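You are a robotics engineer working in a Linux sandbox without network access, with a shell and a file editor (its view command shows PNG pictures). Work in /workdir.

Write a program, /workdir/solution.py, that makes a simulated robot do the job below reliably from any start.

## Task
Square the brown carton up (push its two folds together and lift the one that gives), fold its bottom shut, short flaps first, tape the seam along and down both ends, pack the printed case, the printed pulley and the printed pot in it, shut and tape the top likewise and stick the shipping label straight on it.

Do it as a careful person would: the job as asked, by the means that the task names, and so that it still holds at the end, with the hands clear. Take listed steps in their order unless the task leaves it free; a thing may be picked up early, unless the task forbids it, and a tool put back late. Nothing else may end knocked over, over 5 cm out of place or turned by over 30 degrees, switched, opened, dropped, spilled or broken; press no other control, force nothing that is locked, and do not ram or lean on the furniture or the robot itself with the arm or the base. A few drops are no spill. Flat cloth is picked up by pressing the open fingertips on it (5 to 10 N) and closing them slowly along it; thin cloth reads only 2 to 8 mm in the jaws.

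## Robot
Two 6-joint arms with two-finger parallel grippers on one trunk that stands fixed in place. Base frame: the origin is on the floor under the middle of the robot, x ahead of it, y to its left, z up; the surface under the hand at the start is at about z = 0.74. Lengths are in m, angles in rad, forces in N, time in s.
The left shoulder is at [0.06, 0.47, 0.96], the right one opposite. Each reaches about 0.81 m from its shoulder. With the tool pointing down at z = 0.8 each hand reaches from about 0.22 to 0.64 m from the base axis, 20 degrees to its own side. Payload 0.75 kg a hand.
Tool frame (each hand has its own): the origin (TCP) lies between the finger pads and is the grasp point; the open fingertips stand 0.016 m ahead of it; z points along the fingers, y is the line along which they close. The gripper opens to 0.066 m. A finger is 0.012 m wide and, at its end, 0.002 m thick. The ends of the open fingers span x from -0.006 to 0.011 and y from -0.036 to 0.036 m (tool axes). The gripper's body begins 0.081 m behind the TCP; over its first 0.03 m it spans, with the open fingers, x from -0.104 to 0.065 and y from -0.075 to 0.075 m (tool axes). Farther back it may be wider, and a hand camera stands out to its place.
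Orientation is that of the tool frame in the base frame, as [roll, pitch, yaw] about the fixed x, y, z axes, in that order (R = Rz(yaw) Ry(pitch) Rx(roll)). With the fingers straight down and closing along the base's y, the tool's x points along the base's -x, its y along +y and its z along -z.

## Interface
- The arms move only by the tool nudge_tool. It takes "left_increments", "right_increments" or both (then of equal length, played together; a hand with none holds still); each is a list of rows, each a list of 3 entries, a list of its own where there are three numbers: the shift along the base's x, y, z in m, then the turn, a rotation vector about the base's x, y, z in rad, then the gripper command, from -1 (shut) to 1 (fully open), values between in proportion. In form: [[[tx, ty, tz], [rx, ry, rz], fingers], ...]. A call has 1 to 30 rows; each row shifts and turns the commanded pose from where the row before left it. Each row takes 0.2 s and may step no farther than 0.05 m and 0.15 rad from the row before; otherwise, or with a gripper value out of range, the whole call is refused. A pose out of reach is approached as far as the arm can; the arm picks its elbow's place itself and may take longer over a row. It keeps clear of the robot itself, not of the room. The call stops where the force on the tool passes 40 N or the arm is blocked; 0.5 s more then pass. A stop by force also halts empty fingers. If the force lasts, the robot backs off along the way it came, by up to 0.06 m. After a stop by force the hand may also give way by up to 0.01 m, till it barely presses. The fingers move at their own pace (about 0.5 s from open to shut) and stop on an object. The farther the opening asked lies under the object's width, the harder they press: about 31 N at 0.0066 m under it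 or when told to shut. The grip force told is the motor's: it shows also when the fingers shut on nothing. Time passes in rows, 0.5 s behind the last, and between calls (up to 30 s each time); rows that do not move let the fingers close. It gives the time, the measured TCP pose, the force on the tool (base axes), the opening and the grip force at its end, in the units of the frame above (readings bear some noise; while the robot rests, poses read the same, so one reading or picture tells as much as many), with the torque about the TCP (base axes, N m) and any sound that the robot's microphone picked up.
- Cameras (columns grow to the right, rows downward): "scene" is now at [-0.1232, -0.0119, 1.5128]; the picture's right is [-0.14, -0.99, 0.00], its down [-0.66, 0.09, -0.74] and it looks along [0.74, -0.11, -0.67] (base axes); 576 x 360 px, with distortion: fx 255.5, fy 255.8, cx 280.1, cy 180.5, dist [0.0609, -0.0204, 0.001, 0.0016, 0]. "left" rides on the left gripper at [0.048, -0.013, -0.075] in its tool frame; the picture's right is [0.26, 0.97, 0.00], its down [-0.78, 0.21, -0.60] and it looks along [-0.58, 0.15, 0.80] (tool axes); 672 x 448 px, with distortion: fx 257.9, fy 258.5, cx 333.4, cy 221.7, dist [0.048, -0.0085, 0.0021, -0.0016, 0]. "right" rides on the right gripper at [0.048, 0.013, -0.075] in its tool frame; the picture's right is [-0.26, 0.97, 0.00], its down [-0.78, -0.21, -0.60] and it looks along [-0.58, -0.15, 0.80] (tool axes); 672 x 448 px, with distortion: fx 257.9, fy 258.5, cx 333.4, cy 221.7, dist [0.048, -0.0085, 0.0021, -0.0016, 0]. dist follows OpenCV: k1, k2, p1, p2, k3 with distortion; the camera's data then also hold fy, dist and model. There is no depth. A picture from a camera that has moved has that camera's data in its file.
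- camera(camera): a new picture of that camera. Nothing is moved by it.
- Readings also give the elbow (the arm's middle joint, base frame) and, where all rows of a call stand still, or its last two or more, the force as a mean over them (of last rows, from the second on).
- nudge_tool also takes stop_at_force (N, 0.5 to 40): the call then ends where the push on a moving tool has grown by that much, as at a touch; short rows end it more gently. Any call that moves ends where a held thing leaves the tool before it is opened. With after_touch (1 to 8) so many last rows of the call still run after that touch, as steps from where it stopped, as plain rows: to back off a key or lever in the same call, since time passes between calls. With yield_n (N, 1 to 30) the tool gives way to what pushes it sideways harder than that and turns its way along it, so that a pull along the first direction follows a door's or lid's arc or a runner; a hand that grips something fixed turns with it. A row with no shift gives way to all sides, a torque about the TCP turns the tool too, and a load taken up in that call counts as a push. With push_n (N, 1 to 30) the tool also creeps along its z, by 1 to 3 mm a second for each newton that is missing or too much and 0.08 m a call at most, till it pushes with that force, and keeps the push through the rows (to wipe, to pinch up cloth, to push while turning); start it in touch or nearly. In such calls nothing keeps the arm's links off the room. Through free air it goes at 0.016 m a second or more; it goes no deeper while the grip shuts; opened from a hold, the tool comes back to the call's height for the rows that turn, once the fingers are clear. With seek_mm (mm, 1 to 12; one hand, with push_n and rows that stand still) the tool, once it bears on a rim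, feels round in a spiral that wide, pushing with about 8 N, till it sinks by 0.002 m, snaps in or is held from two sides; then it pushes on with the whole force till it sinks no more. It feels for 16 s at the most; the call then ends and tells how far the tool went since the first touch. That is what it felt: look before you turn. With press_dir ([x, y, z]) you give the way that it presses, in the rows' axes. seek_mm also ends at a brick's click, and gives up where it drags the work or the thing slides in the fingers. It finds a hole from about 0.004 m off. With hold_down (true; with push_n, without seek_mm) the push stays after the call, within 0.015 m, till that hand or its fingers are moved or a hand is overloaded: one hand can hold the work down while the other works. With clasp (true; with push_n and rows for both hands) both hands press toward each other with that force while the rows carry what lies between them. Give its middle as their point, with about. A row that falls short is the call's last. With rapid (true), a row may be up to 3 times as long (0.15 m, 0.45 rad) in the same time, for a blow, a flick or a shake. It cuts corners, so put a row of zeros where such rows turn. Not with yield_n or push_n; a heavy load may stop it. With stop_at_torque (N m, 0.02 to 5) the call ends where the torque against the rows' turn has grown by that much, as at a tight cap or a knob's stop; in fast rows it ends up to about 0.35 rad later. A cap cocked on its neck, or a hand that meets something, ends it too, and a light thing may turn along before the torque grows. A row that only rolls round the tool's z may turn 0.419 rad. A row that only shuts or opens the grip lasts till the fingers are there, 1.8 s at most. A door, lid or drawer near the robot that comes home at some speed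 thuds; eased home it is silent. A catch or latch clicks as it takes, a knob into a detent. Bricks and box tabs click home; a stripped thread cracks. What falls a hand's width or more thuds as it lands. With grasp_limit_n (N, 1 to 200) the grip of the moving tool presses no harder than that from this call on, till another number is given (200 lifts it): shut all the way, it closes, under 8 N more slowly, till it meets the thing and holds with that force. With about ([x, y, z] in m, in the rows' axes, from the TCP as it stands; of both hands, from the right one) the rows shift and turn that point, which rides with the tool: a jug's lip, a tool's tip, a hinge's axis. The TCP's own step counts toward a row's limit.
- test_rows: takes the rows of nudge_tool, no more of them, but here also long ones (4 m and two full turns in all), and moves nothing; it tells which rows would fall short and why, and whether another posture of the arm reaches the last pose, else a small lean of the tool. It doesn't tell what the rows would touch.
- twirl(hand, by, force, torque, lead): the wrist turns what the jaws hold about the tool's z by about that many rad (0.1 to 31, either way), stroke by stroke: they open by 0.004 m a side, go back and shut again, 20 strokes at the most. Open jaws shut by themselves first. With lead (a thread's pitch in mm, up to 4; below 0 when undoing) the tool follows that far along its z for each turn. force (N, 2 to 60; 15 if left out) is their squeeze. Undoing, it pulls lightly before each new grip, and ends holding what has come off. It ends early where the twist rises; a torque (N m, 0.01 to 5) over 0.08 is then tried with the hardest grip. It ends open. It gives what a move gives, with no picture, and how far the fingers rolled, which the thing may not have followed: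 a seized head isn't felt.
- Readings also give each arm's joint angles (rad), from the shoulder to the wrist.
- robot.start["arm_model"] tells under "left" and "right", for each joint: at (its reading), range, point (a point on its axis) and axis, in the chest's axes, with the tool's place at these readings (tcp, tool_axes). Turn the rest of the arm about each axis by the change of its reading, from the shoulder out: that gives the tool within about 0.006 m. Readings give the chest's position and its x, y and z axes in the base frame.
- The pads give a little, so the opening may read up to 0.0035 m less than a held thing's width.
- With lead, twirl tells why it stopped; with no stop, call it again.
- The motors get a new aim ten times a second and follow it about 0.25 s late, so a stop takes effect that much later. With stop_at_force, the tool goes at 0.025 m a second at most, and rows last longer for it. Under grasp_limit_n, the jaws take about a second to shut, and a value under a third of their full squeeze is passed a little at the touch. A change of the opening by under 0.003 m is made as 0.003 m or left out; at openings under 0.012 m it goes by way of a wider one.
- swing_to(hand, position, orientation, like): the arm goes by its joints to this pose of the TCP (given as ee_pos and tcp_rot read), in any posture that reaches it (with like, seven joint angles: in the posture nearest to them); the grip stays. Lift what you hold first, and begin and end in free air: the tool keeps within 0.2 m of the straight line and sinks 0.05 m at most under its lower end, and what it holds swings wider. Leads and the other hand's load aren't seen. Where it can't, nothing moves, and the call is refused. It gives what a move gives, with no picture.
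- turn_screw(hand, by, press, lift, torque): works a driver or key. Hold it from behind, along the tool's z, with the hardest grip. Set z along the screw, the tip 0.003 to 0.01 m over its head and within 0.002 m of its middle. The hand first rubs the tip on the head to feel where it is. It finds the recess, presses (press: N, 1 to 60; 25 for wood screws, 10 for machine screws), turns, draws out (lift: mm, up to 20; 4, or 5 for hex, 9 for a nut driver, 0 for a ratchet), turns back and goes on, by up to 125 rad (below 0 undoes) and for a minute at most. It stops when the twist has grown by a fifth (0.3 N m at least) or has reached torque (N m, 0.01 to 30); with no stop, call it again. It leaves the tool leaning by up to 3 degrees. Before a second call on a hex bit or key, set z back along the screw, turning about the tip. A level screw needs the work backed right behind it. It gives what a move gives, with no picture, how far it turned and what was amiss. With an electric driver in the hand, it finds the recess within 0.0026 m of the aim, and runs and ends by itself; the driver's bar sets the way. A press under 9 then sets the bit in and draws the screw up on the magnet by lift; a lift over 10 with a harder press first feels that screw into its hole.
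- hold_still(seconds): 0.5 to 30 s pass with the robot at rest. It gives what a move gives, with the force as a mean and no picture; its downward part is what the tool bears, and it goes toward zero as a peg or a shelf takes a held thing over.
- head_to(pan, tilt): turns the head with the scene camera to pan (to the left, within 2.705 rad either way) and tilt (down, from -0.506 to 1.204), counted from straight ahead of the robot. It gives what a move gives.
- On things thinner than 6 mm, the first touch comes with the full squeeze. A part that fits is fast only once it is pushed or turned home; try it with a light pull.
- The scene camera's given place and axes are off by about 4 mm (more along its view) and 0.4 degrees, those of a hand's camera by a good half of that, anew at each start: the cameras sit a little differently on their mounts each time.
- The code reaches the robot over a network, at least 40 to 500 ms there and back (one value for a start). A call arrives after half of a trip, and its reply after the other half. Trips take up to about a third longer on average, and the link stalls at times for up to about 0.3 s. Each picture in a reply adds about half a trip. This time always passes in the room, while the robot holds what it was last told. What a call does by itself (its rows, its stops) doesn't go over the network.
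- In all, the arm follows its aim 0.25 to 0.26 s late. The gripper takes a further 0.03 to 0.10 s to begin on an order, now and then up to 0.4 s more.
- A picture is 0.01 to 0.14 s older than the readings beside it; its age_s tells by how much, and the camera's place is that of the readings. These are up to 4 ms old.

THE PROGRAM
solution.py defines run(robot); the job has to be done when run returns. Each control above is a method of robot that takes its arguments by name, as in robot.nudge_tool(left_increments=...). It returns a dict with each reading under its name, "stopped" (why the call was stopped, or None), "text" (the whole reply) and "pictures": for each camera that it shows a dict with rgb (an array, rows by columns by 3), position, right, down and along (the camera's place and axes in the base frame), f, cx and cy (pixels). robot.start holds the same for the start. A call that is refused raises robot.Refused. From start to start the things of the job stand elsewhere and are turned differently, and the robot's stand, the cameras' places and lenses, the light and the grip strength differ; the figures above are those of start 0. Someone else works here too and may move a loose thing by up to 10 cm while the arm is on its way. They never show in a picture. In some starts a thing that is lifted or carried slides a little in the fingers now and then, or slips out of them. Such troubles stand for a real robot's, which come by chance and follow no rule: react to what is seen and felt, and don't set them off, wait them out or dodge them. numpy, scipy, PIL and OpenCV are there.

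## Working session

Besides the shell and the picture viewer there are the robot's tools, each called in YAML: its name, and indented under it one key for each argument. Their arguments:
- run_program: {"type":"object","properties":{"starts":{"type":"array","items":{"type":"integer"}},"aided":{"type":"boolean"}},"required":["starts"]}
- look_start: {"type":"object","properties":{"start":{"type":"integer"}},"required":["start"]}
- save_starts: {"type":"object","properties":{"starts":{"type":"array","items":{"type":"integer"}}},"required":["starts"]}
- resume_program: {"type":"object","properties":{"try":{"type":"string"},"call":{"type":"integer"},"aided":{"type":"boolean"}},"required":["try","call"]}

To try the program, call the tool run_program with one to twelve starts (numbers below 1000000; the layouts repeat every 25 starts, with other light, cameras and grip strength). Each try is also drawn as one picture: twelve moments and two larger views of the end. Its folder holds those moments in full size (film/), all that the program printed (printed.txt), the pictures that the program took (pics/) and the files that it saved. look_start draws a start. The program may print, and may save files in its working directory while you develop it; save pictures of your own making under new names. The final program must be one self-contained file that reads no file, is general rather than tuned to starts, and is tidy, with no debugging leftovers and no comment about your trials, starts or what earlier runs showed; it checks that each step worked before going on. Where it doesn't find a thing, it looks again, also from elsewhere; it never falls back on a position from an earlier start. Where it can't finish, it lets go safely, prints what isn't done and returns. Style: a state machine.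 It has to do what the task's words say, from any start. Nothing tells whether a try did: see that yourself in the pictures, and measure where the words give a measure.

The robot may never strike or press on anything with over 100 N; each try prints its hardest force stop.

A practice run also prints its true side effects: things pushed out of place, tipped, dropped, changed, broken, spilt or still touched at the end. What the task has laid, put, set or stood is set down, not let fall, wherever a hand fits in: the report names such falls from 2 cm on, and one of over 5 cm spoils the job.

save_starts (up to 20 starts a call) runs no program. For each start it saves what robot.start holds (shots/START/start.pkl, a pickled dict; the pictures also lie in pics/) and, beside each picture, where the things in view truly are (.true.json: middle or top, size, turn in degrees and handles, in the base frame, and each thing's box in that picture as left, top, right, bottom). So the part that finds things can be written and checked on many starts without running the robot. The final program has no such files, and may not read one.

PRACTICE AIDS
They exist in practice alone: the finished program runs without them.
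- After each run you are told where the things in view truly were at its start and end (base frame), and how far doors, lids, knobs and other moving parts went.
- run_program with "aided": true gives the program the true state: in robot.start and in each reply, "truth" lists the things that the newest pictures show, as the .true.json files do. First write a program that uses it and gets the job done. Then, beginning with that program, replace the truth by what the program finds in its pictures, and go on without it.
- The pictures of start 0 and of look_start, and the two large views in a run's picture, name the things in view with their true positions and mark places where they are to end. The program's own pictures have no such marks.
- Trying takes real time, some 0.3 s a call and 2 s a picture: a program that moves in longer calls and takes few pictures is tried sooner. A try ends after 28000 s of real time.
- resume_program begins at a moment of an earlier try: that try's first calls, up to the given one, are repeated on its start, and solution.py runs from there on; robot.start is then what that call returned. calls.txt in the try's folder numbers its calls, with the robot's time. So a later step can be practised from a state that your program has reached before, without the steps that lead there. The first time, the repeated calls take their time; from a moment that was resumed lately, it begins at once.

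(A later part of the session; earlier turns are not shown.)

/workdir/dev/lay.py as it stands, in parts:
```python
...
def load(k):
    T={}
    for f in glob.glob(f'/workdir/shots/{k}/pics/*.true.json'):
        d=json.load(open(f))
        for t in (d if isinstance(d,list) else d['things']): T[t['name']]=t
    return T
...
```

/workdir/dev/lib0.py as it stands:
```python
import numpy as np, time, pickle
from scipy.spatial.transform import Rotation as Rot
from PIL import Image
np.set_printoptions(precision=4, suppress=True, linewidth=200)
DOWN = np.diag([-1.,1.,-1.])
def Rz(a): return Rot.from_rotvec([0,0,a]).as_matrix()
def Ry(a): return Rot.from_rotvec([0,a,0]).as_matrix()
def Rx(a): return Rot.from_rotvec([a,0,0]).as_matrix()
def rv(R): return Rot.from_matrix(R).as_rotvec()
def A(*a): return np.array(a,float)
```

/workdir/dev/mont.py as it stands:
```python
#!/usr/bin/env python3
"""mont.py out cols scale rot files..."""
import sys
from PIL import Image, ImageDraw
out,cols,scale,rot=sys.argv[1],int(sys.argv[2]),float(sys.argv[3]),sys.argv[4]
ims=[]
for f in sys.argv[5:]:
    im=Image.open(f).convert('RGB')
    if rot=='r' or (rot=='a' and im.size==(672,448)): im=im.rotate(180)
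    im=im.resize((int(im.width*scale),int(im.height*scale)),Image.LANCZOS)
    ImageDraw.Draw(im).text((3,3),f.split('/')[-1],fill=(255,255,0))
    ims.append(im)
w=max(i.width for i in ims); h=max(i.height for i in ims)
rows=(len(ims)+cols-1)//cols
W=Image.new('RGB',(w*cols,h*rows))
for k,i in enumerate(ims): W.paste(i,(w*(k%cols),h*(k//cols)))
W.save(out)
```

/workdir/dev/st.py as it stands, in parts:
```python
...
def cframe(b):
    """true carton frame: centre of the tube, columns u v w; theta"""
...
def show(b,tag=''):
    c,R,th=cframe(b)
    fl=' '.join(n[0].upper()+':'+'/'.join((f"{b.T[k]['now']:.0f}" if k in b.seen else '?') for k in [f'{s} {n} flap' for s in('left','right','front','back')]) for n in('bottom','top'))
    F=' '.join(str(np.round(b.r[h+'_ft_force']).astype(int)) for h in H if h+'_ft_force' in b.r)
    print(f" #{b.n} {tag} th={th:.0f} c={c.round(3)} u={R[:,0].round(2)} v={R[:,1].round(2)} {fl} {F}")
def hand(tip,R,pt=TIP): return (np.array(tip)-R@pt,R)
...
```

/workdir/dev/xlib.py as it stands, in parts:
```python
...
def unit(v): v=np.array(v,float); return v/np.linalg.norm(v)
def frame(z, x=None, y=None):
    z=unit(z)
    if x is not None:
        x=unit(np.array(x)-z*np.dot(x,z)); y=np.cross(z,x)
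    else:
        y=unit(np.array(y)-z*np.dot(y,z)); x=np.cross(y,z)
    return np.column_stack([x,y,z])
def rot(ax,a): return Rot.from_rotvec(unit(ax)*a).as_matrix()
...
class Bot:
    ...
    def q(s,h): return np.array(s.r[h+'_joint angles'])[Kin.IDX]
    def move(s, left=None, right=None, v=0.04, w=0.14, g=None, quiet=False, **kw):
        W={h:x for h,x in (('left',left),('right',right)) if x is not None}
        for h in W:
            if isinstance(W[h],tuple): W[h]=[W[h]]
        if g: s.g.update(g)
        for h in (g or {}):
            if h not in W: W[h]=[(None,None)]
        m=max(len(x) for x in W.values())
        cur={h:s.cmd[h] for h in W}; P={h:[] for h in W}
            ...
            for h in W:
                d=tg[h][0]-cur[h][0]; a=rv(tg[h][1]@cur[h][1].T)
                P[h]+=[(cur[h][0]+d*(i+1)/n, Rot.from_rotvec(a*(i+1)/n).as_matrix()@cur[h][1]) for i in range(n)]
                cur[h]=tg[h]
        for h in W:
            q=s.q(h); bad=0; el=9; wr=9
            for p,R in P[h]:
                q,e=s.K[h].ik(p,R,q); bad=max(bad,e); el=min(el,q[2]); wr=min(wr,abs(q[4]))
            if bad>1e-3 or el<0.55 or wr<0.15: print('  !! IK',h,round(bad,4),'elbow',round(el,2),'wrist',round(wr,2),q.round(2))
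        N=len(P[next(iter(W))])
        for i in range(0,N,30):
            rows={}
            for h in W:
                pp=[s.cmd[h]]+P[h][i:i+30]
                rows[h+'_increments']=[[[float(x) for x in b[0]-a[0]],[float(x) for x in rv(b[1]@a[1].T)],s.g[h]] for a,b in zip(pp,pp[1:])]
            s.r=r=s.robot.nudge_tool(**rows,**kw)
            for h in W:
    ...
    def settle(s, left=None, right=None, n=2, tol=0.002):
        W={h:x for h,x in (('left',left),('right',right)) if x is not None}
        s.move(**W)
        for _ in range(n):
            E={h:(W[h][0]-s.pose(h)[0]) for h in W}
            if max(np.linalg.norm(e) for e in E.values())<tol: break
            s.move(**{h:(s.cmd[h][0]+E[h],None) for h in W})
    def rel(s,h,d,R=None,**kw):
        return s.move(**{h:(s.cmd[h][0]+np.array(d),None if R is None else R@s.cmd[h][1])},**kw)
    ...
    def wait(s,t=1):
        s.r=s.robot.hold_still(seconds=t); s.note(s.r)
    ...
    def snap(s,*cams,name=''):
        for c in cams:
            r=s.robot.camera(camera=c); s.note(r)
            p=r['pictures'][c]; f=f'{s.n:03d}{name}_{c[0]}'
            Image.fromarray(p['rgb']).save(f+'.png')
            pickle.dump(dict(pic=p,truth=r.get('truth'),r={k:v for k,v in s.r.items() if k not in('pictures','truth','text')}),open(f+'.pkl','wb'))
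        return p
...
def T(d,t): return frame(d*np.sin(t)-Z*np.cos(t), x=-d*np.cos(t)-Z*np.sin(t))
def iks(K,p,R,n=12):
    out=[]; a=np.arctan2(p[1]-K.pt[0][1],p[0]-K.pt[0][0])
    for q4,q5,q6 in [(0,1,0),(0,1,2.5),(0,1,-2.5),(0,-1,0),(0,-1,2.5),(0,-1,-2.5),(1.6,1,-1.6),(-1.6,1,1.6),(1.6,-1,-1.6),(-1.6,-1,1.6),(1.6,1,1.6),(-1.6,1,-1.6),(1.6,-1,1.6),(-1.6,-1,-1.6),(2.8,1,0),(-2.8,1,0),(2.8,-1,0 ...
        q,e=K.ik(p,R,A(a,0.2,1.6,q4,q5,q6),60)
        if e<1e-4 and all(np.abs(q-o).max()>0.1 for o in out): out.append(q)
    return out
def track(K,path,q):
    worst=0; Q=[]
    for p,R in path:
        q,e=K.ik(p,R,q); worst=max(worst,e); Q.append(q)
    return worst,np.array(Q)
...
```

View /tmp/a.png

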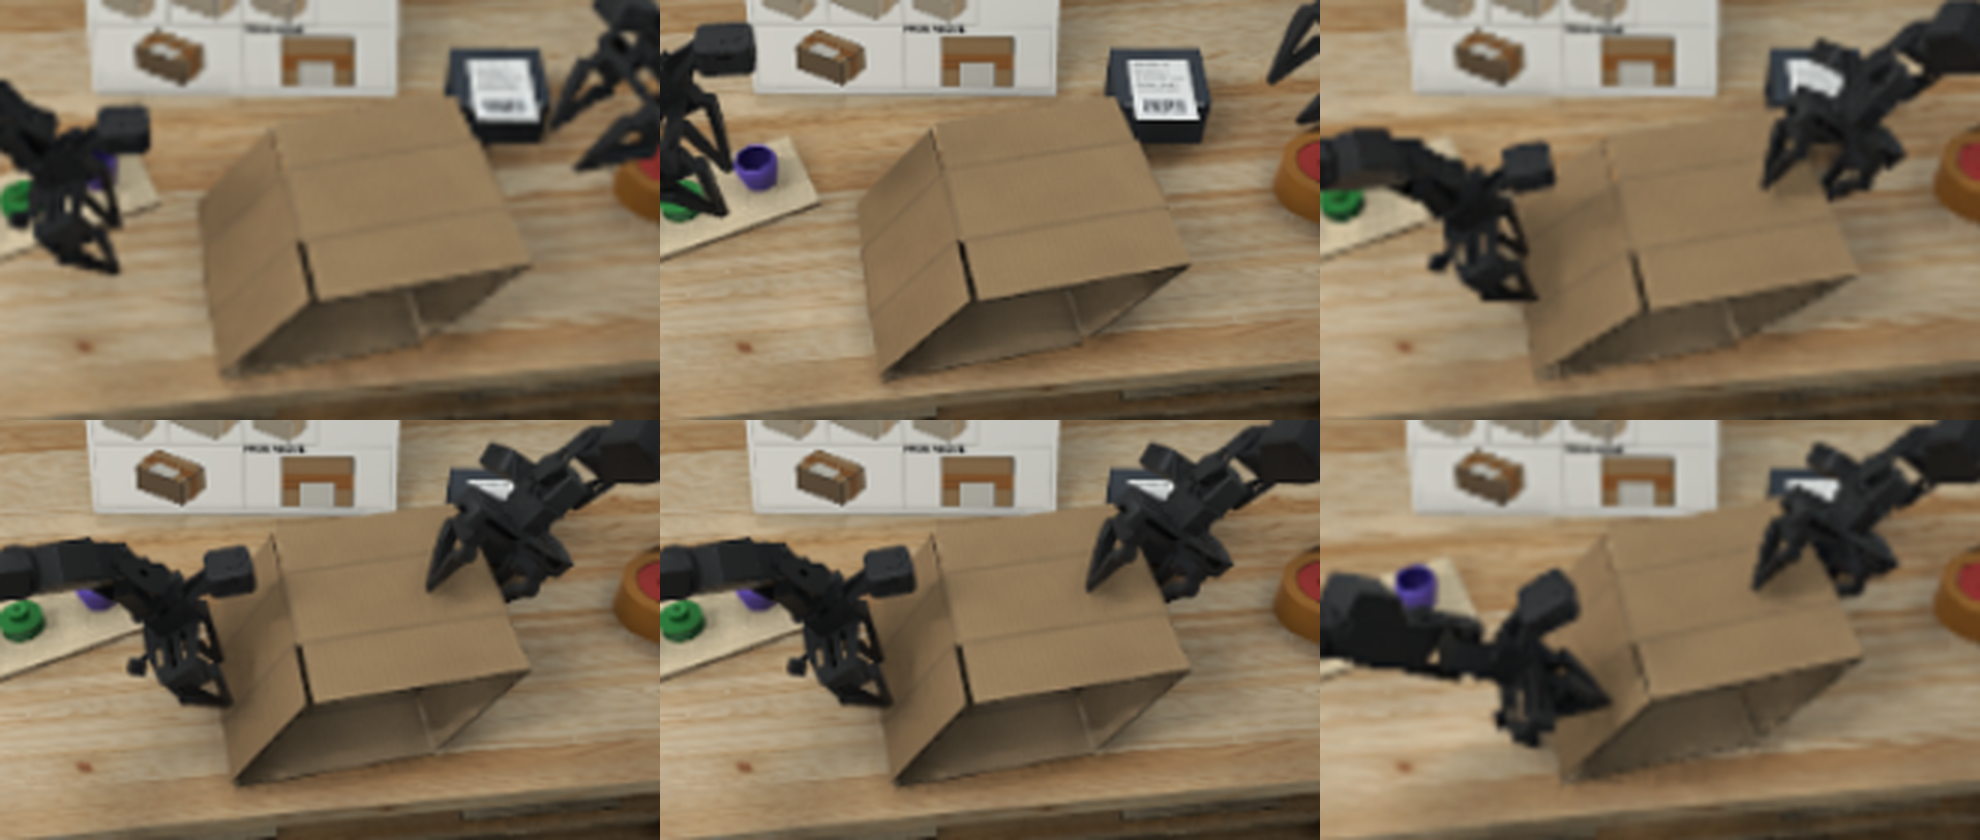

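```bash
cd /workdir; cat >> dev/st.py <<'E'
def clasp_pose(c,Rc,s,psi,beta,at=(0,0),gap=0.0,half=0.034):
    """s=-1 left wall. Fingertip line at angle psi in the (v,w) plane; beta tilts about that line."""
    u,v,w=Rc.T; n=-s*u; y=np.cos(psi)*v+np.sin(psi)*w; m=np.cross(u,y)
    z=n*np.cos(beta)-m*np.sin(beta); R=frame(z,x=-m)
    lead=A(0.004-0.005*np.sign(beta)*min(1,abs(beta)/0.2),0,0.016)
    return hand(c+s*(0.1135+gap)*u+at[0]*v+at[1]*w,R,lead)
def wr(b,h): 
    q=b.q(h); return f"{h[0]}q{q.round(1)}"
E
cat > solution.py <<'E'
exec(open('/workdir/dev/st.py').read())
def run(robot):
    b=Bot(robot,('025_start26',54))
    b.move(left=(b.cmd['left'][0]+A(0,0.0,0.06),None),right=(b.cmd['right'][0]+A(-0.08,0,0.04),None),g={'left':0.5,'right':0.5},quiet=True)
    b.snap('scene'); show(b)
    c,R,th=cframe(b); u=unit(R[:,0]*A(1,1,0)); R=np.column_stack([u,np.cross(Z,u),Z]); c[2]=0.8185
    psi=rad(35); be=rad(40); at=(0.005,0.0); S={'left':-1,'right':1}
    def P(c,R,beta,gap): return {h:clasp_pose(c,R,S[h],psi,beta,at,gap) for h in H}
    b.go(**P(c+0.03*Z,R,be,0.04),quiet=True); print(wr(b,'left'),wr(b,'right'))
    b.move(**P(c,R,be,0.02),v=0.015); show(b)
    for gap in (0,-0.01,-0.018):
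        b.move(**P(c,R,be,gap),v=0.01,quiet=True); show(b,gap)
    b.snap('scene')
    c1=A(0.43,-0.03,0.90)
    b.move(**P(c*A(1,1,0)+0.87*Z,R,be,gap),v=0.015,quiet=True); show(b,'up')
    for ks in ((1,2,3),(4,5,6),(7,8,9)):
        W=[P(c1,rot(u,-rad(10*k))@R,be*(1-k/4.5),gap) for k in ks]
        b.move(**{h:[x[h] for x in W] for h in H},v=0.015,w=0.08,quiet=True); show(b,ks); print(wr(b,'left'),wr(b,'right'))
    b.snap('scene')
    R1=rot(u,-rad(90))@R; c1[2]=0.866
    b.move(**P(c1,R1,-be,gap),v=0.01); show(b,'down')
    b.move(**P(c1,R1,-be,0.03),v=0.01,quiet=True); show(b,'open')
    b.move(**P(c1+0.1*Z,R1,-be,0.07),quiet=True); b.snap('scene'); show(b)
E
cat > /tmp/t.py <<'E'
exec(open('/workdir/dev/st.py').read())
m=pickle.load(open('/workdir/shots/1/start.pkl','rb'))['arm_model']; K={h:Kin(m[h],A(0,0,0.96)) for h in H}
u=A(0.12,-0.99,0);u=unit(u); R=np.column_stack([u,np.cross(Z,u),Z]); be=rad(40)
for psi in (35,):
  for h,s in (('left',-1),('right',1)):
    path=[clasp_pose(A(0.45,-0.03,0.82 if k==0 else 0.9),rot(u,-rad(10*k))@R,s,rad(psi),be*(1-k/4.5)) for k in range(10)]
    print(path[0][1].round(2),path[-1][1].round(2))
    for q in iks(K[h],*path[0]):
        e,Q=track(K[h],path,q); print(h,psi,round(e,4),Q[0].round(1),Q[5].round(1),Q[-1].round(1))
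E
python3 /tmp/t.py
```

```text
[[ 0.36  0.81  0.46]
 [ 0.69  0.1  -0.72]
 [-0.63  0.57 -0.53]] [[-0.55  0.57  0.61]
 [-0.71  0.07 -0.7 ]
 [-0.44 -0.82  0.37]]
left 35 0.2381 [0.7 0.5 2.1 2.6 0.5 2.7] [0.5 0.7 1.9 2.1 1.4 3.1] [0.7 0.8 2.  3.  1.7 3.1]
left 35 0.0 [ 0.7  0.5  2.1 -0.6 -0.5 -0.4] [ 0.5  0.7  1.9 -1.  -1.4  0.7] [ 0.7  0.8  2.  -0.1 -1.7  1.1]
[[ 0.51 -0.81  0.27]
 [-0.59 -0.1   0.8 ]
 [-0.63 -0.57 -0.53]] [[-0.7  -0.57  0.43]
 [ 0.56 -0.07  0.82]
 [-0.44  0.82  0.37]]
right 35 0.0 [ 0.4  0.6  2.  -1.3 -0.7 -0.1] [ 0.3  0.8  1.7 -1.4 -1.5  0.9] [ 0.4  0.9  2.  -0.6 -1.7  1.3]
```

```bash
cd /workdir; cat > /tmp/t.py <<'E'
exec(open('/workdir/dev/st.py').read())
m=pickle.load(open('/workdir/shots/1/start.pkl','rb'))['arm_model']; K={h:Kin(m[h],A(0,0,0.96)) for h in H}
u=A(0.0,-0.99,0);u=unit(u); R=np.column_stack([u,np.cross(Z,u),Z])
for psi,be in ((35,35),(20,35)):
  for h,s in (('left',-1),('right',1)):
    path=[clasp_pose(A(0.43,-0.03,0.82 if k==0 else 0.9),rot(u,-rad(10*k))@R,s,rad(psi),rad(be)) for k in range(10)]
    for q in iks(K[h],*path[0]):
        e,Q=track(K[h],path,q); print(h,psi,round(e,4),Q[0].round(1),Q[5].round(1),Q[-1].round(1))
print('flip')
R=rot(u,-rad(90))@R
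for sg in (1,-1):
 for psi,b0 in ((90,1),(270,-1)):
  for h,s in (('left',-1),('right',1)):
    path=[clasp_pose(A(0.43,-0.03,0.85 if k==0 else 0.81 if k==18 else 0.9),rot(u,sg*rad(10*k))@R,s,rad(psi),rad(40)*b0*np.cos(rad(10*k))) for k in range(19)]
    for q in iks(K[h],*path[0]):
        e,Q=track(K[h],path,q)
        if e<0.01: print(h,sg,psi,round(e,4),Q[0].round(1),Q[9].round(1),Q[-1].round(1),path[0][1][2].round(1),path[-1][1][2].round(1))
E
python3 /tmp/t.py
```

```text
left 35 0.4332 [0.6 0.6 2.  2.3 0.7 2.9] [0.5 0.5 1.6 1.2 1.  3.1] [0.4 0.8 1.3 1.2 1.5 3.1]
left 35 0.0 [ 0.6  0.6  2.  -0.9 -0.7 -0.2] [ 0.5  0.5  1.6 -2.  -1.   1.5] [ 0.4  0.8  1.3 -1.9 -1.5  2.1]
right 35 0.4144 [0.5 0.5 2.2 2.2 0.8 2.9] [0.4 0.5 1.7 1.2 1.1 3.1] [0.3 0.7 1.4 1.2 1.5 3.1]
right 35 0.0 [ 0.5  0.5  2.2 -1.  -0.8 -0.3] [ 0.4  0.5  1.7 -2.  -1.1  1.4] [ 0.3  0.7  1.4 -2.  -1.5  2. ]
left 20 0.0 [ 0.6  0.6  1.9  1.9  0.7 -2.8] [ 0.5  0.6  1.5  1.2  1.2 -1.4] [ 0.4  0.9  1.2  1.3  1.6 -0.9]
left 20 0.0 [ 0.6  0.6  1.9 -1.3 -0.7  0.3] [ 0.5  0.6  1.5 -2.  -1.2  1.7] [ 0.4  0.9  1.2 -1.8 -1.6  2.3]
right 20 0.0 [ 0.4  0.5  2.1  1.8  0.7 -2.9] [ 0.3  0.6  1.6  1.1  1.3 -1.5] [ 0.3  0.8  1.3  1.2  1.7 -1. ]
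right 20 0.0 [ 0.4  0.5  2.1 -1.3 -0.7  0.2] [ 0.3  0.6  1.6 -2.  -1.3  1.6] [ 0.3  0.8  1.3 -1.9 -1.7  2.2]
flip
left 1 90 0.0 [ 0.5  0.5  1.8 -1.9 -0.8  1.2] [ 0.4  0.7  1.9 -1.2 -1.3 -1. ] [ 0.5  0.6  1.8 -1.8 -0.7 -2.1] [-0.8  0.  -0.6] [ 0.8 -0.  -0.6]
right 1 90 0.0 [ 0.4  0.5  1.9 -1.9 -0.8  1.1] [ 0.3  0.7  2.  -1.3 -1.4 -1.1] [ 0.4  0.6  1.9 -1.8 -0.8 -2.2] [-0.8 -0.  -0.6] [ 0.8  0.  -0.6]
left 1 270 0.0 [0.5 0.5 1.8 1.3 0.8 1.2] [ 0.4  0.7  1.8  1.9  1.3 -1. ] [ 0.5  0.6  1.8  1.3  0.7 -2.1] [ 0.8 -0.  -0.6] [-0.8 -0.  -0.6]
right 1 270 0.0 [0.4 0.5 1.9 1.3 0.8 1. ] [ 0.3  0.7  1.9  1.8  1.4 -1. ] [ 0.4  0.6  1.9  1.3  0.8 -2.2] [ 0.8  0.  -0.6] [-0.8  0.  -0.6]
left -1 90 0.0 [ 0.5  0.5  1.8  1.2  0.8 -2. ] [ 0.4  0.7  1.8  1.9  1.3 -1. ] [0.5 0.6 1.8 1.4 0.7 1. ] [-0.8  0.  -0.6] [ 0.8 -0.  -0.6]
right -1 90 0.0 [ 0.4  0.5  1.9  1.2  0.8 -2.1] [ 0.3  0.7  1.9  1.8  1.4 -1. ] [0.4 0.6 1.9 1.3 0.8 0.9] [-0.8 -0.  -0.6] [ 0.8  0.  -0.6]
left -1 270 0.0 [ 0.5  0.5  1.8 -1.9 -0.8 -2. ] [ 0.4  0.7  1.9 -1.2 -1.3 -1. ] [ 0.5  0.6  1.8 -1.8 -0.7  1.1] [ 0.8 -0.  -0.6] [-0.8  0.  -0.6]
right -1 270 0.0 [ 0.4  0.5  1.9 -1.9 -0.8 -2.1] [ 0.3  0.7  2.  -1.3 -1.4 -1.1] [ 0.4  0.6  1.9 -1.8 -0.8  0.9] [ 0.8  0.  -0.6] [-0.8 -0.  -0.6]
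```

```bash
cd /workdir; cat >> dev/st.py <<'E'
FL=np.diag([-1.,-1,1])
def flip(P):
    p,R=P; return (p+R@A(0.008,0,0),R@FL)
def margin(K,Q):
    return min((Q-K.lim[:,0]).min(),(K.lim[:,1]-Q).min(),Q[:,2].min()-0.55,np.abs(Q[:,4]).min())
def dense(path):
    out=[path[0]]
    for (p,R),(p1,R1) in zip(path,path[1:]):
        a=rv(R1@R.T); n=int(max(np.linalg.norm(p1-p)/0.05,np.linalg.norm(a)/0.2))+1
        out+=[(p+(p1-p)*i/n,Rot.from_rotvec(a*i/n).as_matrix()@R) for i in range(1,n+1)]
    return out
def pick(b,h,path,verbose=True):
    K=b.K[h]; best=None; q0=b.q(h); path=dense(path)
    for q in iks(K,*path[0]):
        e,Q=track(K,path,q); m=margin(K,Q) if e<1e-3 else -1-e
        sc=min(m,0.3)*20-np.abs(q-q0)[3:].sum()*0.3-(q[4]*q0[4]<0)
        if best is None or sc>best[0]: best=(sc,q,m,Q[-1])
    if best is None: print('  !! no IK',h,path[0][0]); return None
    if verbose or best[2]<0.1: print(f'  pick {h} m={best[2]:.2f} q={best[1].round(1)}->{best[3].round(1)}')
    return best[1]
def enter(b,g=None,quiet=True,**paths):
    W={}; Qs={}
    for h,path in paths.items():
        Qs[h]=q=pick(b,h,path,False); W[h]=b.route(h,*path[0],q)
    n=max(len(w) for w in W.values())
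    for h in W: W[h]=W[h]+[W[h][-1]]*(n-len(W[h]))
    b.move(**W,g=g,quiet=quiet,check=False)
    for h in W:
        if Qs[h] is not None and np.abs(b.q(h)-Qs[h]).max()>0.25: print('  !! posture',h,b.q(h).round(2),Qs[h].round(2))
E
sed -i 's/g=None, quiet=False, \*\*kw):/g=None, quiet=False, check=True, **kw):/; s/if bad>1e-3 or el<0.55 or wr<0.15:/if check and (bad>1e-3 or el<0.55 or wr<0.15):/' dev/xlib.py
cat > solution.py <<'E'
exec(open('/workdir/dev/st.py').read())
def run(robot):
    b=Bot(robot,('025_start26',54))
    b.move(left=(b.cmd['left'][0]+A(0,0.02,0.08),None),right=(b.cmd['right'][0]+A(-0.08,-0.04,0.06),None),g={'left':0.5,'right':0.5},quiet=True)
    b.snap('scene'); show(b)
    c,R,th=cframe(b); u=unit(R[:,0]*A(1,1,0)); R=np.column_stack([u,np.cross(Z,u),Z]); c[2]=0.8185
    psi=rad(25); be=rad(40); at=(0.003,0.0); S={'left':-1,'right':1}
    def P(c,R,gap): return {h:flip(clasp_pose(c,R,S[h],psi,be,at,gap)) for h in H}
    c1=A(0.41,-0.03,0.90); u1=-Y; R1=np.column_stack([u1,X,Z])
    W=[P(c+0.04*Z,R,0.05),P(c,R,0)]+[P(c1,rot(u1,-rad(10*k))@R1,0) for k in range(10)]
    enter(b,**{h:[x[h] for x in W] for h in H}); print(wr(b,'left'),wr(b,'right'))
    b.move(**P(c,R,0.02),v=0.015); show(b)
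    for gap in (0,-0.01,-0.016):
        b.move(**P(c,R,gap),v=0.01,quiet=True); show(b,gap)
    b.snap('scene')
    b.move(**P(c*A(1,1,0)+0.87*Z,R,gap),v=0.015,quiet=True); show(b,'up')
    for ks in ((1,2,3),(4,5,6),(7,8,9)):
        W=[P(c1,rot(u1,-rad(10*k))@R1,gap) for k in ks]
        b.move(**{h:[x[h] for x in W] for h in H},v=0.015,w=0.08,quiet=True); show(b,ks)
    b.snap('scene')
    R1=rot(u1,-rad(90))@R1; c1[2]=0.866
    b.move(**P(c1,R1,gap),v=0.01); show(b,'down')
    b.move(**P(c1,R1,0.03),v=0.01,quiet=True); show(b,'open')
    b.move(**P(c1+0.1*Z,R1,0.07),quiet=True); b.snap('scene'); show(b)
E
```

```text
(no output)
```

resume_program:
  try: "runs/025_start26"
  call: 54
  aided: true

```text
start 26: the program ran to its end; ended at 112 s after 18 calls; force stops 0; side effects: none; picture: runs/029_start26/film.png
truly, at the start (base frame, m): brown carton middle [0.452, -0.015, 0.742], turned -88.0 degrees; printed case middle [0.542, 0.395, 0.763], turned -153.0 degrees; brown carton inside top [0.407, -0.016, 0.818], turned -88.0 degrees; printed pulley middle [0.576, 0.306, 0.764], turned -159.0 degrees; printed pot middle [0.609, 0.218, 0.769], turned -159.0 degrees; shipping label middle [0.654, -0.294, 0.815], turned -97.0 degrees; brown carton front bottom flap middle [0.363, -0.018, 0.742], turned to 0.0 degrees (shut 90.0, open 0.0); brown carton left bottom flap middle [0.366, 0.017, 0.748], turned to 0.0 degrees (shut 90.0, open 0.0); brown carton back bottom flap middle [0.368, -0.168, 0.751], turned to 0.0 degrees (shut 90.0, open 0.0); brown carton left wall middle [0.451, 0.02, 0.748], turned to 2.0 degrees (shut 90.0, open 0.0); brown carton back wall middle [0.457, -0.165, 0.751], turned to 178.0 degrees (shut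 90.0, open 0.0); brown carton left top flap middle [0.535, 0.023, 0.748], turned to 0.0 degrees (shut 90.0, open 0.0); brown carton front top flap middle [0.541, -0.012, 0.742], turned to 0.0 degrees (shut 90.0, open 0.0); brown carton back top flap middle [0.546, -0.162, 0.751], turned to 0.0 degrees (shut 90.0, open 0.0); parts board middle [0.576, 0.306, 0.744], turned -159.0 degrees
truly, at the end (base frame, m): brown carton middle [0.408, 0.135, 0.742], turned -81.0 degrees; printed case middle [0.542, 0.395, 0.763], turned -153.0 degrees; brown carton inside top [0.364, 0.128, 0.818], turned -81.0 degrees; printed pulley middle [0.576, 0.306, 0.764], turned -159.0 degrees; printed pot middle [0.609, 0.218, 0.769], turned -159.0 degrees; shipping label middle [0.654, -0.294, 0.815], turned -97.0 degrees; brown carton left wall middle [0.401, 0.184, 0.789], turned to 35.7 degrees (shut 90.0, open 0.0); brown carton left top flap middle [0.485, 0.198, 0.789], turned to 0.0 degrees (shut 90.0, open 0.0); brown carton left bottom flap middle [0.317, 0.171, 0.789], turned to -0.0 degrees (shut 90.0, open 0.0); brown carton back wall middle [0.427, 0.015, 0.833], turned to 144.3 degrees (shut 90.0, open 0.0); brown carton back top flap middle [0.515, 0.028, 0.836], turned to -4.0 degrees (shut 90.0, open 0.0); brown carton back bottom flap middle [0.34, 0.001, 0.839], turned to -9.0 degrees (shut 90.0, open 0.0); brown carton front bottom flap middle [0.321, 0.121, 0.742], turned to 0.1 degrees (shut 90.0, open 0.0); brown carton right bottom flap middle [0.351, -0.043, 0.793], turned to 12.5 degrees (shut 90.0, open 0.0); parts board middle [0.576, 0.306, 0.744], turned -159.0 degrees; red tape gun middle [0.487, -0.476, 0.769], turned -1.0 degrees
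truly, parts that move: brown carton front bottom flap turns from 90 (shut) to 0 (open) degrees: 0 at the start, 0 to 0.1 on the way, 0.1 at the end; brown carton left bottom flap turns from 90 (shut) to 0 (open) degrees: 0 at the start, 0 to 0 on the way, -0 at the end; brown carton back bottom flap turns from 90 (shut) to 0 (open) degrees: 0 at the start, -16.2 to 1.4 on the way, -9 at the end; brown carton left wall turns from 90 (shut) to 0 (open) degrees: 2 at the start, 2 to 92.6 on the way, 35.7 at the end; brown carton back wall turns from 90 (shut) to 0 (open) degrees: 178 at the start, 87.4 to 178 on the way, 144.3 at the end; brown carton left top flap turns from 90 (shut) to 0 (open) degrees: 0 at the start, 0 to 0 on the way, 0 at the end; brown carton front top flap turns from 90 (shut) to 0 (open) degrees: 0 at the start, 0 to 1.5 on the way, 1.1 at the end; brown carton back top flap turns from 90 (shut) to 0 (open) degrees: 0 at the start, -4.3 to 0 on the way, -4 at the end
 #56  th=83 c=[ 0.455 -0.031  0.819] u=[ 0.12 -0.99 -0.  ] v=[ 0.99  0.12 -0.  ] B:-0/44/?/-4 T:0/14/?/0 [-1 -1 -6] [14  2  0]
lq[0.6 0.4 2.1 2.  0.5 0.2] rq[0.2 0.5 1.9 1.5 0.9 0.3]
#59 l [0.432 0.118 0.824] e[-6. -2.  3.] a[1. 0. 1.] F[-5.  6.  4.] w0.0501 0.1
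#59 r [ 0.486 -0.199  0.831] e[ 11. -18.  10.] a[ 3. -3. -2.] F[-8. -4.  4.] w0.0493 0.1
 #59  th=83 c=[ 0.455 -0.031  0.818] u=[ 0.12 -0.99 -0.  ] v=[ 0.99  0.12 -0.  ] B:-0/44/0/-4 T:0/14/1/0 [-5  6  4] [-8 -4  4]
 #60 0 th=82 c=[ 0.456 -0.034  0.818] u=[ 0.13 -0.99  0.  ] v=[ 0.99  0.13 -0.  ] B:-0/44/0/-4 T:0/14/1/0 [-6  8  5] [-7 -5  4]
 #61 -0.01 th=79 c=[ 0.457 -0.038  0.83 ] u=[ 0.16 -0.98  0.1 ] v=[0.99 0.16 0.  ] B:-0/44/0/-7 T:0/14/1/-0 [-7 12  5] [ -6 -11   3]
 #62 -0.016 th=72 c=[ 0.456 -0.04   0.844] u=[ 0.14 -0.96  0.24] v=[ 0.99  0.15 -0.  ] B:-0/45/0/-15 T:0/14/1/-2 [-8 15  4] [ -7 -13   3]
 #64 up th=71 c=[ 0.455 -0.037  0.849] u=[ 0.14 -0.95  0.28] v=[ 0.99  0.14 -0.  ] B:-0/45/?/-16 T:0/14/1/-2 [-1  8 -5] [ 0 -7 -7]
 #65 (1, 2, 3) th=67 c=[0.435 0.007 0.813] u=[ 0.11 -0.99 -0.  ] v=[0.99 0.11 0.  ] B:-0/28/0/-10 T:0/12/?/-2 [-9  6  1] [-9 -3  2]
 #66 (4, 5, 6) th=67 c=[0.435 0.006 0.813] u=[ 0.11 -0.99 -0.  ] v=[0.99 0.11 0.  ] B:-0/28/0/-10 T:0/12/?/-2 [-9  5  4] [-10  -3   1]
 #67 (7, 8, 9) th=64 c=[0.426 0.01  0.811] u=[ 0.16 -0.99 -0.  ] v=[ 0.99  0.16 -0.  ] B:-0/28/?/-12 T:0/12/1/-3 [-8  4  6] [-12  -2   2]
#69 l [0.408 0.079 0.872] e[-5. -6.  7.] a[ 1. -0. -1.] F[-4.  1.  5.] w0.0498 0.1
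#69 r [ 0.425 -0.161  0.874] e[ 12. -15.   9.] a[-2. -4. -2.] F[-7. -3.  3.] w0.0493 0.1
 #69 down th=42 c=[0.42  0.032 0.794] u=[ 0.16 -0.99 -0.  ] v=[ 0.99  0.16 -0.  ] B:-0/15/?/-10 T:0/8/1/-4 [-4  1  5] [-7 -3  3]
 #70 open th=34 c=[0.418 0.074 0.786] u=[ 0.15 -0.99 -0.  ] v=[0.99 0.15 0.  ] B:-0/13/0/-10 T:0/?/1/-4 [11 -6 -6] [ 9  3 -6]
 #72  th=36 c=[0.418 0.075 0.788] u=[ 0.15 -0.99 -0.  ] v=[0.99 0.15 0.  ] B:-0/12/0/-9 T:0/?/1/-4 [10 -4 -3] [ 1  0 -5]
```

```bash
cd /workdir; cat > solution.py <<'E'
exec(open('/workdir/dev/st.py').read())
def run(robot):
    b=Bot(robot,('020_start26',18))
    b.rel('left',-0.004*Z,quiet=True); b.rel('right',0.03*Z,quiet=True); b.snap('scene'); show(b)
    c,R,th=cframe(b); u,v,w=R.T
    Hn=c+0.11*u-0.0465*v; Hn[2]=0.79
    def arc(angs,r=0.045,off=0.005):
        o=[]
        for a in angs:
            az=rad(np.interp(a,[0,60,100,170],[50,40,0,-25])); RR=T(v*np.cos(az)-u*np.sin(az),rad(60))@FL
            o.append(hand(Hn+r*(-np.cos(rad(a))*v-np.sin(rad(a))*u)+off*(np.cos(rad(a))*u-np.sin(rad(a))*v),RR))
        return o
    p0=arc([0],off=0.04)[0]
    enter(b,right=[(p0[0]+0.06*Z,p0[1])]+arc(range(0,171,20)),g={'right':-1}); print(wr(b,'right'))
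    b.settle(right=p0)
    dz=b.cmd['right'][0]-p0[0]
    def go(an): b.move(right=[(p+dz,R) for p,R in arc(an)],v=0.012,quiet=True); show(b,an)
    for an in ((0,30,60),(80,100),(115,),(130,),(145,),(160,),(175,)): go(an)
    b.snap('scene','right')
    for an in ((150,120,100),(80,60),(30,0)): go(an)
    b.wait(10); show(b)
E
```

```text
(no output)
```

resume_program:
  try: "runs/020_start26"
  call: 18
  aided: true

```text
start 26: the program ran to its end; ended at 60 s after 20 calls; force stops 0; side effects: carton back is still touched; picture: runs/030_start26/film.png
truly, at the start (base frame, m): brown carton middle [0.452, -0.015, 0.742], turned -88.0 degrees; printed case middle [0.542, 0.395, 0.763], turned -153.0 degrees; brown carton inside top [0.407, -0.016, 0.818], turned -88.0 degrees; printed pulley middle [0.576, 0.306, 0.764], turned -159.0 degrees; printed pot middle [0.609, 0.218, 0.769], turned -159.0 degrees; shipping label middle [0.654, -0.294, 0.815], turned -97.0 degrees; brown carton front bottom flap middle [0.363, -0.018, 0.742], turned to 0.0 degrees (shut 90.0, open 0.0); brown carton left bottom flap middle [0.366, 0.017, 0.748], turned to 0.0 degrees (shut 90.0, open 0.0); brown carton back bottom flap middle [0.368, -0.168, 0.751], turned to 0.0 degrees (shut 90.0, open 0.0); brown carton left wall middle [0.451, 0.02, 0.748], turned to 2.0 degrees (shut 90.0, open 0.0); brown carton back wall middle [0.457, -0.165, 0.751], turned to 178.0 degrees (shut 90.0, open 0.0); brown carton left top flap middle [0.535, 0.023, 0.748], turned to 0.0 degrees (shut 90.0, open 0.0); brown carton front top flap middle [0.541, -0.012, 0.742], turned to 0.0 degrees (shut 90.0, open 0.0); brown carton back top flap middle [0.546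, -0.162, 0.751], turned to 0.0 degrees (shut 90.0, open 0.0); parts board middle [0.576, 0.306, 0.744], turned -159.0 degrees
truly, at the end (base frame, m): brown carton middle [0.493, -0.083, 0.744], turned -98.0 degrees; printed case middle [0.542, 0.395, 0.763], turned -153.0 degrees; printed pulley middle [0.576, 0.306, 0.764], turned -159.0 degrees; shipping label middle [0.654, -0.294, 0.815], turned -97.0 degrees; brown carton right bottom flap middle [0.398, -0.152, 0.818], turned to 1.4 degrees (shut 90.0, open 0.0); brown carton left bottom flap middle [0.428, 0.069, 0.812], turned to -0.2 degrees (shut 90.0, open 0.0); brown carton left wall middle [0.512, 0.057, 0.812], turned to 111.8 degrees (shut 90.0, open 0.0); brown carton right wall middle [0.482, -0.164, 0.818], turned to 111.8 degrees (shut 90.0, open 0.0); brown carton front bottom flap middle [0.405, -0.071, 0.745], turned to 1.2 degrees (shut 90.0, open 0.0); brown carton left top flap middle [0.596, 0.046, 0.812], turned to 0.1 degrees (shut 90.0, open 0.0); brown carton right top flap middle [0.566, -0.176, 0.818], turned to -0.0 degrees (shut 90.0, open 0.0); brown carton back bottom flap middle [0.413, -0.012, 0.886], turned to -0.1 degrees (shut 90.0, open 0.0); brown carton back wall middle [0.501, -0.024, 0.886], turned to 68.2 degrees (shut 90.0, open 0.0); brown carton front top flap middle [0.581, -0.095, 0.745], turned to 1.3 degrees (shut 90.0, open 0.0); brown carton back top flap middle [0.589, -0.036, 0.886], turned to 0.0 degrees (shut 90.0, open 0.0); parts board middle [0.576, 0.306, 0.744], turned -159.0 degrees
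truly, parts that move: brown carton front bottom flap turns from 90 (shut) to 0 (open) degrees: 0 at the start, -4.6 to 1.2 on the way, 1.2 at the end; brown carton left bottom flap turns from 90 (shut) to 0 (open) degrees: 0 at the start, -0.2 to 5.2 on the way, -0.2 at the end; brown carton back bottom flap turns from 90 (shut) to 0 (open) degrees: 0 at the start, -2.3 to 1.7 on the way, -0.1 at the end; brown carton left wall turns from 90 (shut) to 0 (open) degrees: 2 at the start, 2 to 122.2 on the way, 111.8 at the end; brown carton back wall turns from 90 (shut) to 0 (open) degrees: 178 at the start, 57.8 to 178 on the way, 68.2 at the end; brown carton left top flap turns from 90 (shut) to 0 (open) degrees: 0 at the start, 0 to 0.1 on the way, 0.1 at the end; brown carton front top flap turns from 90 (shut) to 0 (open) degrees: 0 at the start, 0 to 4.1 on the way, 1.3 at the end; brown carton back top flap turns from 90 (shut) to 0 (open) degrees: 0 at the start, 0 to 0 on the way, 0 at the end
.] a[  1.  33. -40.] F[ 7.  4. -4.] w0.0 25.4
  >> right hand out of reach, approached as far as the arm can: row 1 (row 1: the arm can't take that pose from this posture; short by 0.028 m and 0.0 rad)
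  !! IK right 0.02 elbow 2.43 wrist 1.0 [ 0.74  0.76  2.43 -0.22 -1.09 -3.05]
#24 r [ 0.404 -0.222  0.852] e[ 72. -52. 115.] a[  1.  33. -40.] F[ 7.  4. -4.] w0.0 25.3
  >> right hand out of reach, approached as far as the arm can: row 1 (row 1: the arm can't take that pose from this posture; short by 0.035 m and 0.0 rad)
  !! IK right 0.0212 elbow 2.33 wrist 1.17 [ 0.93  0.99  2.33 -0.04 -1.22 -3.05]
#25 r [ 0.404 -0.22   0.852] e[107. -77. 172.] a[  1.  32. -40.] F[ 5.  4. -2.] w0.0 24.7
  >> right hand out of reach, approached as far as the arm can: row 1 (row 1: the arm can't take that pose from this posture; short by 0.035 m and 0.0 rad)
  !! IK right 0.0256 elbow 2.07 wrist 0.96 [ 1.16  0.98  2.07  0.39 -0.96 -3.05]
 #26 (0, 30, 60) th=96 c=[ 0.459 -0.019  0.819] u=[ 0.09 -1.   -0.  ] v=[ 1.    0.09 -0.02] B:-0/11/1/2 T:0/-0/1/0 [ 2 11 13] [-12 -19   5]
 #27 (80, 100) th=110 c=[0.495 0.001 0.819] u=[ 0.11 -0.99  0.02] v=[ 0.99  0.11 -0.07] B:-0/14/-3/2 T:0/-0/4/0 [13 27  6] [-16 -35   3]
 #28 (115,) th=112 c=[0.507 0.003 0.82 ] u=[ 0.14 -0.99  0.05] v=[ 0.99  0.14 -0.05] B:-0/14/-3/1 T:0/-0/?/0 [14 30  6] [-17 -34   4]
 #29 (130,) th=112 c=[0.522 0.004 0.822] u=[ 0.18 -0.98  0.1 ] v=[ 0.98  0.18 -0.02] B:-0/15/-4/1 T:0/-0/?/0 [13 26  7] [-15 -31   4]
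 #30 (145,) th=113 c=[0.532 0.005 0.823] u=[ 0.21 -0.97  0.12] v=[ 0.98  0.21 -0.03] B:-0/14/-4/1 T:0/-0/?/0 [14 28  6] [-16 -30   5]
 #31 (160,) th=114 c=[ 0.549 -0.005  0.823] u=[ 0.15 -0.98  0.13] v=[ 0.99  0.15 -0.02] B:-0/14/-4/-0 T:0/-0/?/0 [11 22  6] [-14 -28   5]
 #32 (175,) th=115 c=[ 0.561 -0.011  0.822] u=[ 0.16 -0.98  0.13] v=[ 0.99  0.16 -0.02] B:-0/12/-3/-2 T:0/-0/?/0 [ 9 17  7] [-13 -21   3]
 #35 (150, 120, 100) th=122 c=[ 0.521 -0.028  0.81 ] u=[-0.1  -0.99  0.03] v=[ 0.99 -0.1  -0.03] B:5/12/-5/-1 T:0/-0/2/? [ 6 20 10] [ 7 -2 -3]
 #36 (80, 60) th=118 c=[ 0.501 -0.043  0.81 ] u=[-0.16 -0.99  0.  ] v=[ 0.99 -0.16 -0.  ] B:4/5/-0/-0 T:0/-0/1/0 [4 9 9] [ 6  3 -3]
  !! IK right 0.0103 elbow 2.12 wrist 1.01 [ 1.02  0.98  2.25 -3.05  1.13  0.  ]
 #37 (30, 0) th=114 c=[ 0.496 -0.053  0.817] u=[-0.14 -0.99  0.06] v=[ 0.99 -0.14  0.01] B:-0/2/1/-0 T:0/-0/1/0 [0 3 6] [ 6  6 -5]
 #38  th=112 c=[ 0.497 -0.054  0.815] u=[-0.13 -0.99  0.02] v=[ 0.99 -0.13  0.  ] B:-0/1/1/-0 T:0/-0/1/0 [0 2 8] [ 4  4 -3]
```

```bash
cd /workdir; python3 dev/mont.py /tmp/a.png 3 1.0 a runs/017_start1/*_l.png
```

```text
(no output)
```

View /tmp/a.png

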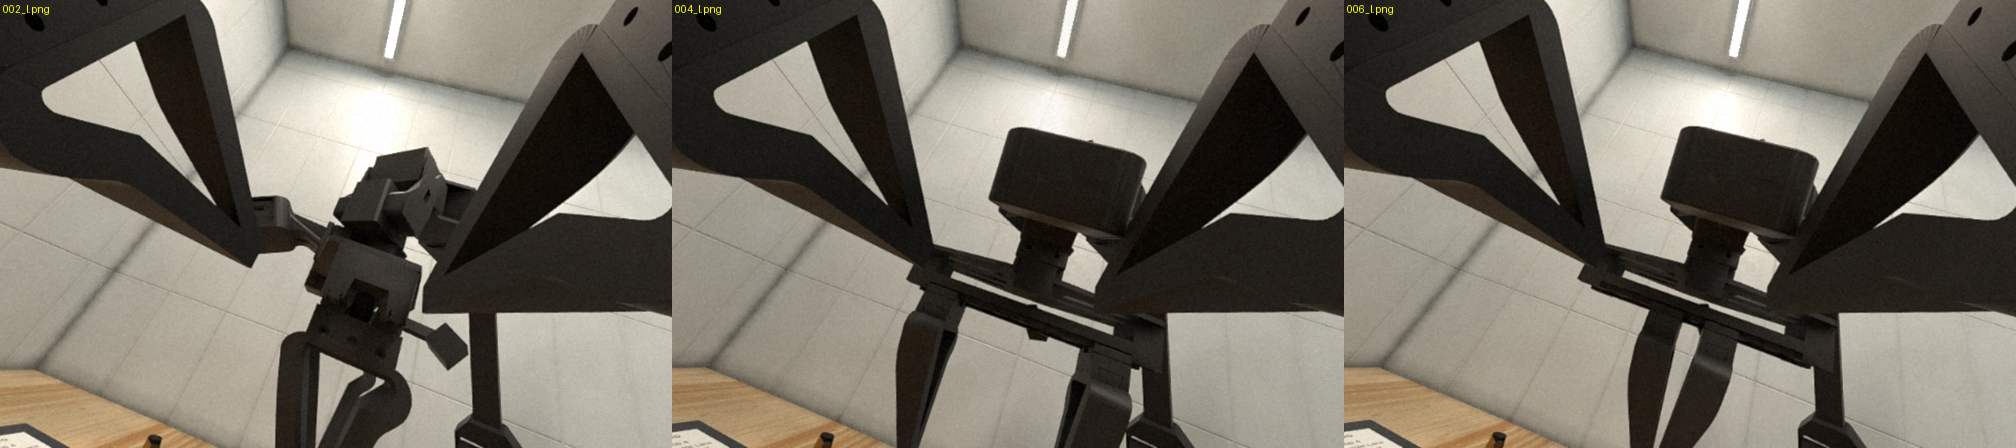

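```bash
cd /workdir; cat > dev/geo.py <<'E'
def gridbox(x,y,z,step=0.008):
    ax=[np.linspace(a,b_,max(2,int(abs(b_-a)/step)+2)) for a,b_ in (x,y,z)]
    G=np.stack(np.meshgrid(*ax,indexing='ij'),-1); m=np.ones(G.shape[:3],bool); m[1:-1,1:-1,1:-1]=False
    return G[m]
def gripper(half):
    P={}
    for n,s in (('f+',1),('f-',-1)):
        L=[]
        for z in np.arange(0.016,-0.082,-0.006):
            f=min(1,(0.016-z)/0.076)
            L+=[(x,s*(half+y),z) for x in np.linspace(-0.001-0.016*f,0.009+0.023*f,4) for y in (0,0.002+0.02*f)]
        L=np.array(L); P[n]=L[L[:,2]<-0.012]; P['t'+n[1]]=L[L[:,2]>=-0.012]
    P['rail']=gridbox((-0.02,0.022),(-0.075,0.075),(-0.125,-0.081))
    P['cam']=gridbox((0.03,0.065),(-0.022,0.022),(-0.09,-0.067))
    P['block']=np.vstack([gridbox((-0.104,-0.06),(-0.024,0.024),(-0.14,-0.105)),gridbox((-0.06,-0.02),(-0.015,0.015),(-0.16,-0.125))])
    P['wrist']=gridbox((-0.03,0.03),(-0.03,0.03),(-0.23,-0.125))
    return P
def panels(c,Rc,bot=(0,0,0,0),top=(0,0,0,0)):
    """square carton; flap angles left,right,front,back in degrees -> name:(centre,R,half)"""
    u,v,w=Rc.T; B={}; t=0.00175
    for i,(n,out,along,d,hl,hv) in enumerate((('L',-u,w,0.11,0.075,0.0465),('R',u,w,0.11,0.075,0.0465),('F',-w,u,0.075,0.11,0.0505),('K',w,u,0.075,0.11,0.0505))):
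        B[n+'W']=(c+out*(d+t),np.column_stack([along,v,out]),A(hl,hv,t))
        for e,sg,an in (('B',-1,bot),('T',1,top)):
            a=rad(an[i]); f=sg*v*np.cos(a)-out*np.sin(a); o=out*np.cos(a)+sg*v*np.sin(a)
            B[n+e+'F']=(c+out*d+sg*hv*v+0.03775*f+t*o,np.column_stack([along,f,o]),A(hl-0.003,0.03775,t))
    B['table']=(A(0.6,0,0.69),np.eye(3),A(0.4,1,0.05)); B['plat']=(A(-0.2,0,0.633),np.eye(3),A(0.375,0.7,0.2))
    return B
def sdist(P,box):
    c,R,h=box; q=np.abs((P-c)@R)-h
    return (np.linalg.norm(np.maximum(q,0),axis=1)+np.minimum(q.max(1),0)).min()
def clear(pose,half,B,lim=0.012,extra=None):
    p,R=pose; o=[]; G=gripper(half)
    if extra: G.update(extra)
    for n,P in G.items():
        W=P@R.T+p
        for k,bx in B.items():
            d=sdist(W,bx)
            if d<lim: o.append(f'{n}|{k}:{1e3*d:.0f}')
    return ' '.join(o)
class Fake:
    def __init__(s,k=1):
        m=pickle.load(open(f'/workdir/shots/{k}/start.pkl','rb'))['arm_model']; s.K={h:Kin(m[h],A(0,0,0.96)) for h in H}
    def q(s,h): return A(0.7,0.2,1.6,0,1.2,0.5)
E
cat > /tmp/p.py <<'E'
def arc(c,R,angs,r=0.045,off=0.005):
    u,v,w=R.T; Hn=c+0.11*u-0.0465*v; Hn[2]=0.782; o=[]
    for a in angs:
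        az=rad(np.interp(a,[0,60,100,170],[15,15,0,-25])); RR=T(v*np.cos(az)-u*np.sin(az),rad(58))@FL
        o.append(hand(Hn+r*(-np.cos(rad(a))*v-np.sin(rad(a))*u)+off*(np.cos(rad(a))*u-np.sin(rad(a))*v),RR))
    return o
E
cat > /tmp/t.py <<'E'
exec(open('/workdir/dev/st.py').read()); exec(open('/workdir/dev/geo.py').read()); exec(open('/tmp/p.py').read())
u=unit(A(0.1,-1,0)); R=np.column_stack([u,np.cross(Z,u),Z]); c=A(0.455,-0.02,0.8185); b=Fake()
an=range(0,171,20); P=arc(c,R,an); pick(b,'right',P)
for a,p in zip(an,P): print(a,clear(p,0,panels(c,R,(0,a,0,0))))
E
python3 /tmp/t.py
```

```text
  pick right m=0.38 q=[ 1.1  0.6  2.3 -2.3  0.8 -0.3]->[ 1.1  0.8  1.6 -1.3  1.  -0.9]
0 f+|RBF:6 t+|RBF:1 f-|RBF:-1 t-|RBF:-2 cam|RBF:9
20 f+|RBF:12 t+|RBF:-0 f-|RBF:4 t-|RBF:-2
40 t+|RBF:-1 f-|RBF:11 t-|RBF:-2 cam|KBF:9
60 t+|RBF:-1 t-|RBF:-2 cam|KBF:4
80 t+|RBF:-1 t-|RBF:-1 cam|KBF:4
100 t+|RBF:-1 t-|RBF:-1 cam|KBF:4
120 t+|RBF:-2 t-|RBF:-1 cam|KBF:4
140 f+|RBF:10 t+|RBF:-2 t-|RBF:-1 cam|KW:12 cam|KBF:4 wrist|KBF:4
160 f+|RBF:6 t+|RBF:-2 t-|RBF:-0 cam|RBF:10 cam|KW:4 cam|KBF:4 wrist|KBF:-1
```

```bash
cd /workdir; cat > solution.py <<'E'
exec(open('/workdir/dev/st.py').read()); exec(open('/tmp/p.py').read())
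def run(robot):
    b=Bot(robot,('020_start26',18))
    b.rel('left',-0.004*Z,quiet=True); b.rel('right',0.03*Z,quiet=True); b.snap('scene'); show(b)
    c,R,th=cframe(b); u,v,w=R.T
    p0=arc(c,R,[0],off=0.04)[0]
    enter(b,right=[(p0[0]+0.08*Z+0.03*u,p0[1])]+arc(c,R,range(0,171,20)),g={'right':-1}); print(wr(b,'right'))
    b.settle(right=p0,n=1)
    dz=b.cmd['right'][0]-p0[0]
    def go(an): b.move(right=[(p+dz,R_) for p,R_ in arc(c,R,an)],v=0.012,quiet=True); show(b,an)
    for an in ((0,30,60),(80,100),(115,),(130,),(145,),(160,),(175,)): go(an)
    b.snap('scene','right')
    for an in ((150,120,100),(80,60),(30,0)): go(an)
    b.wait(10); show(b)
E
```

```text
(no output)
```

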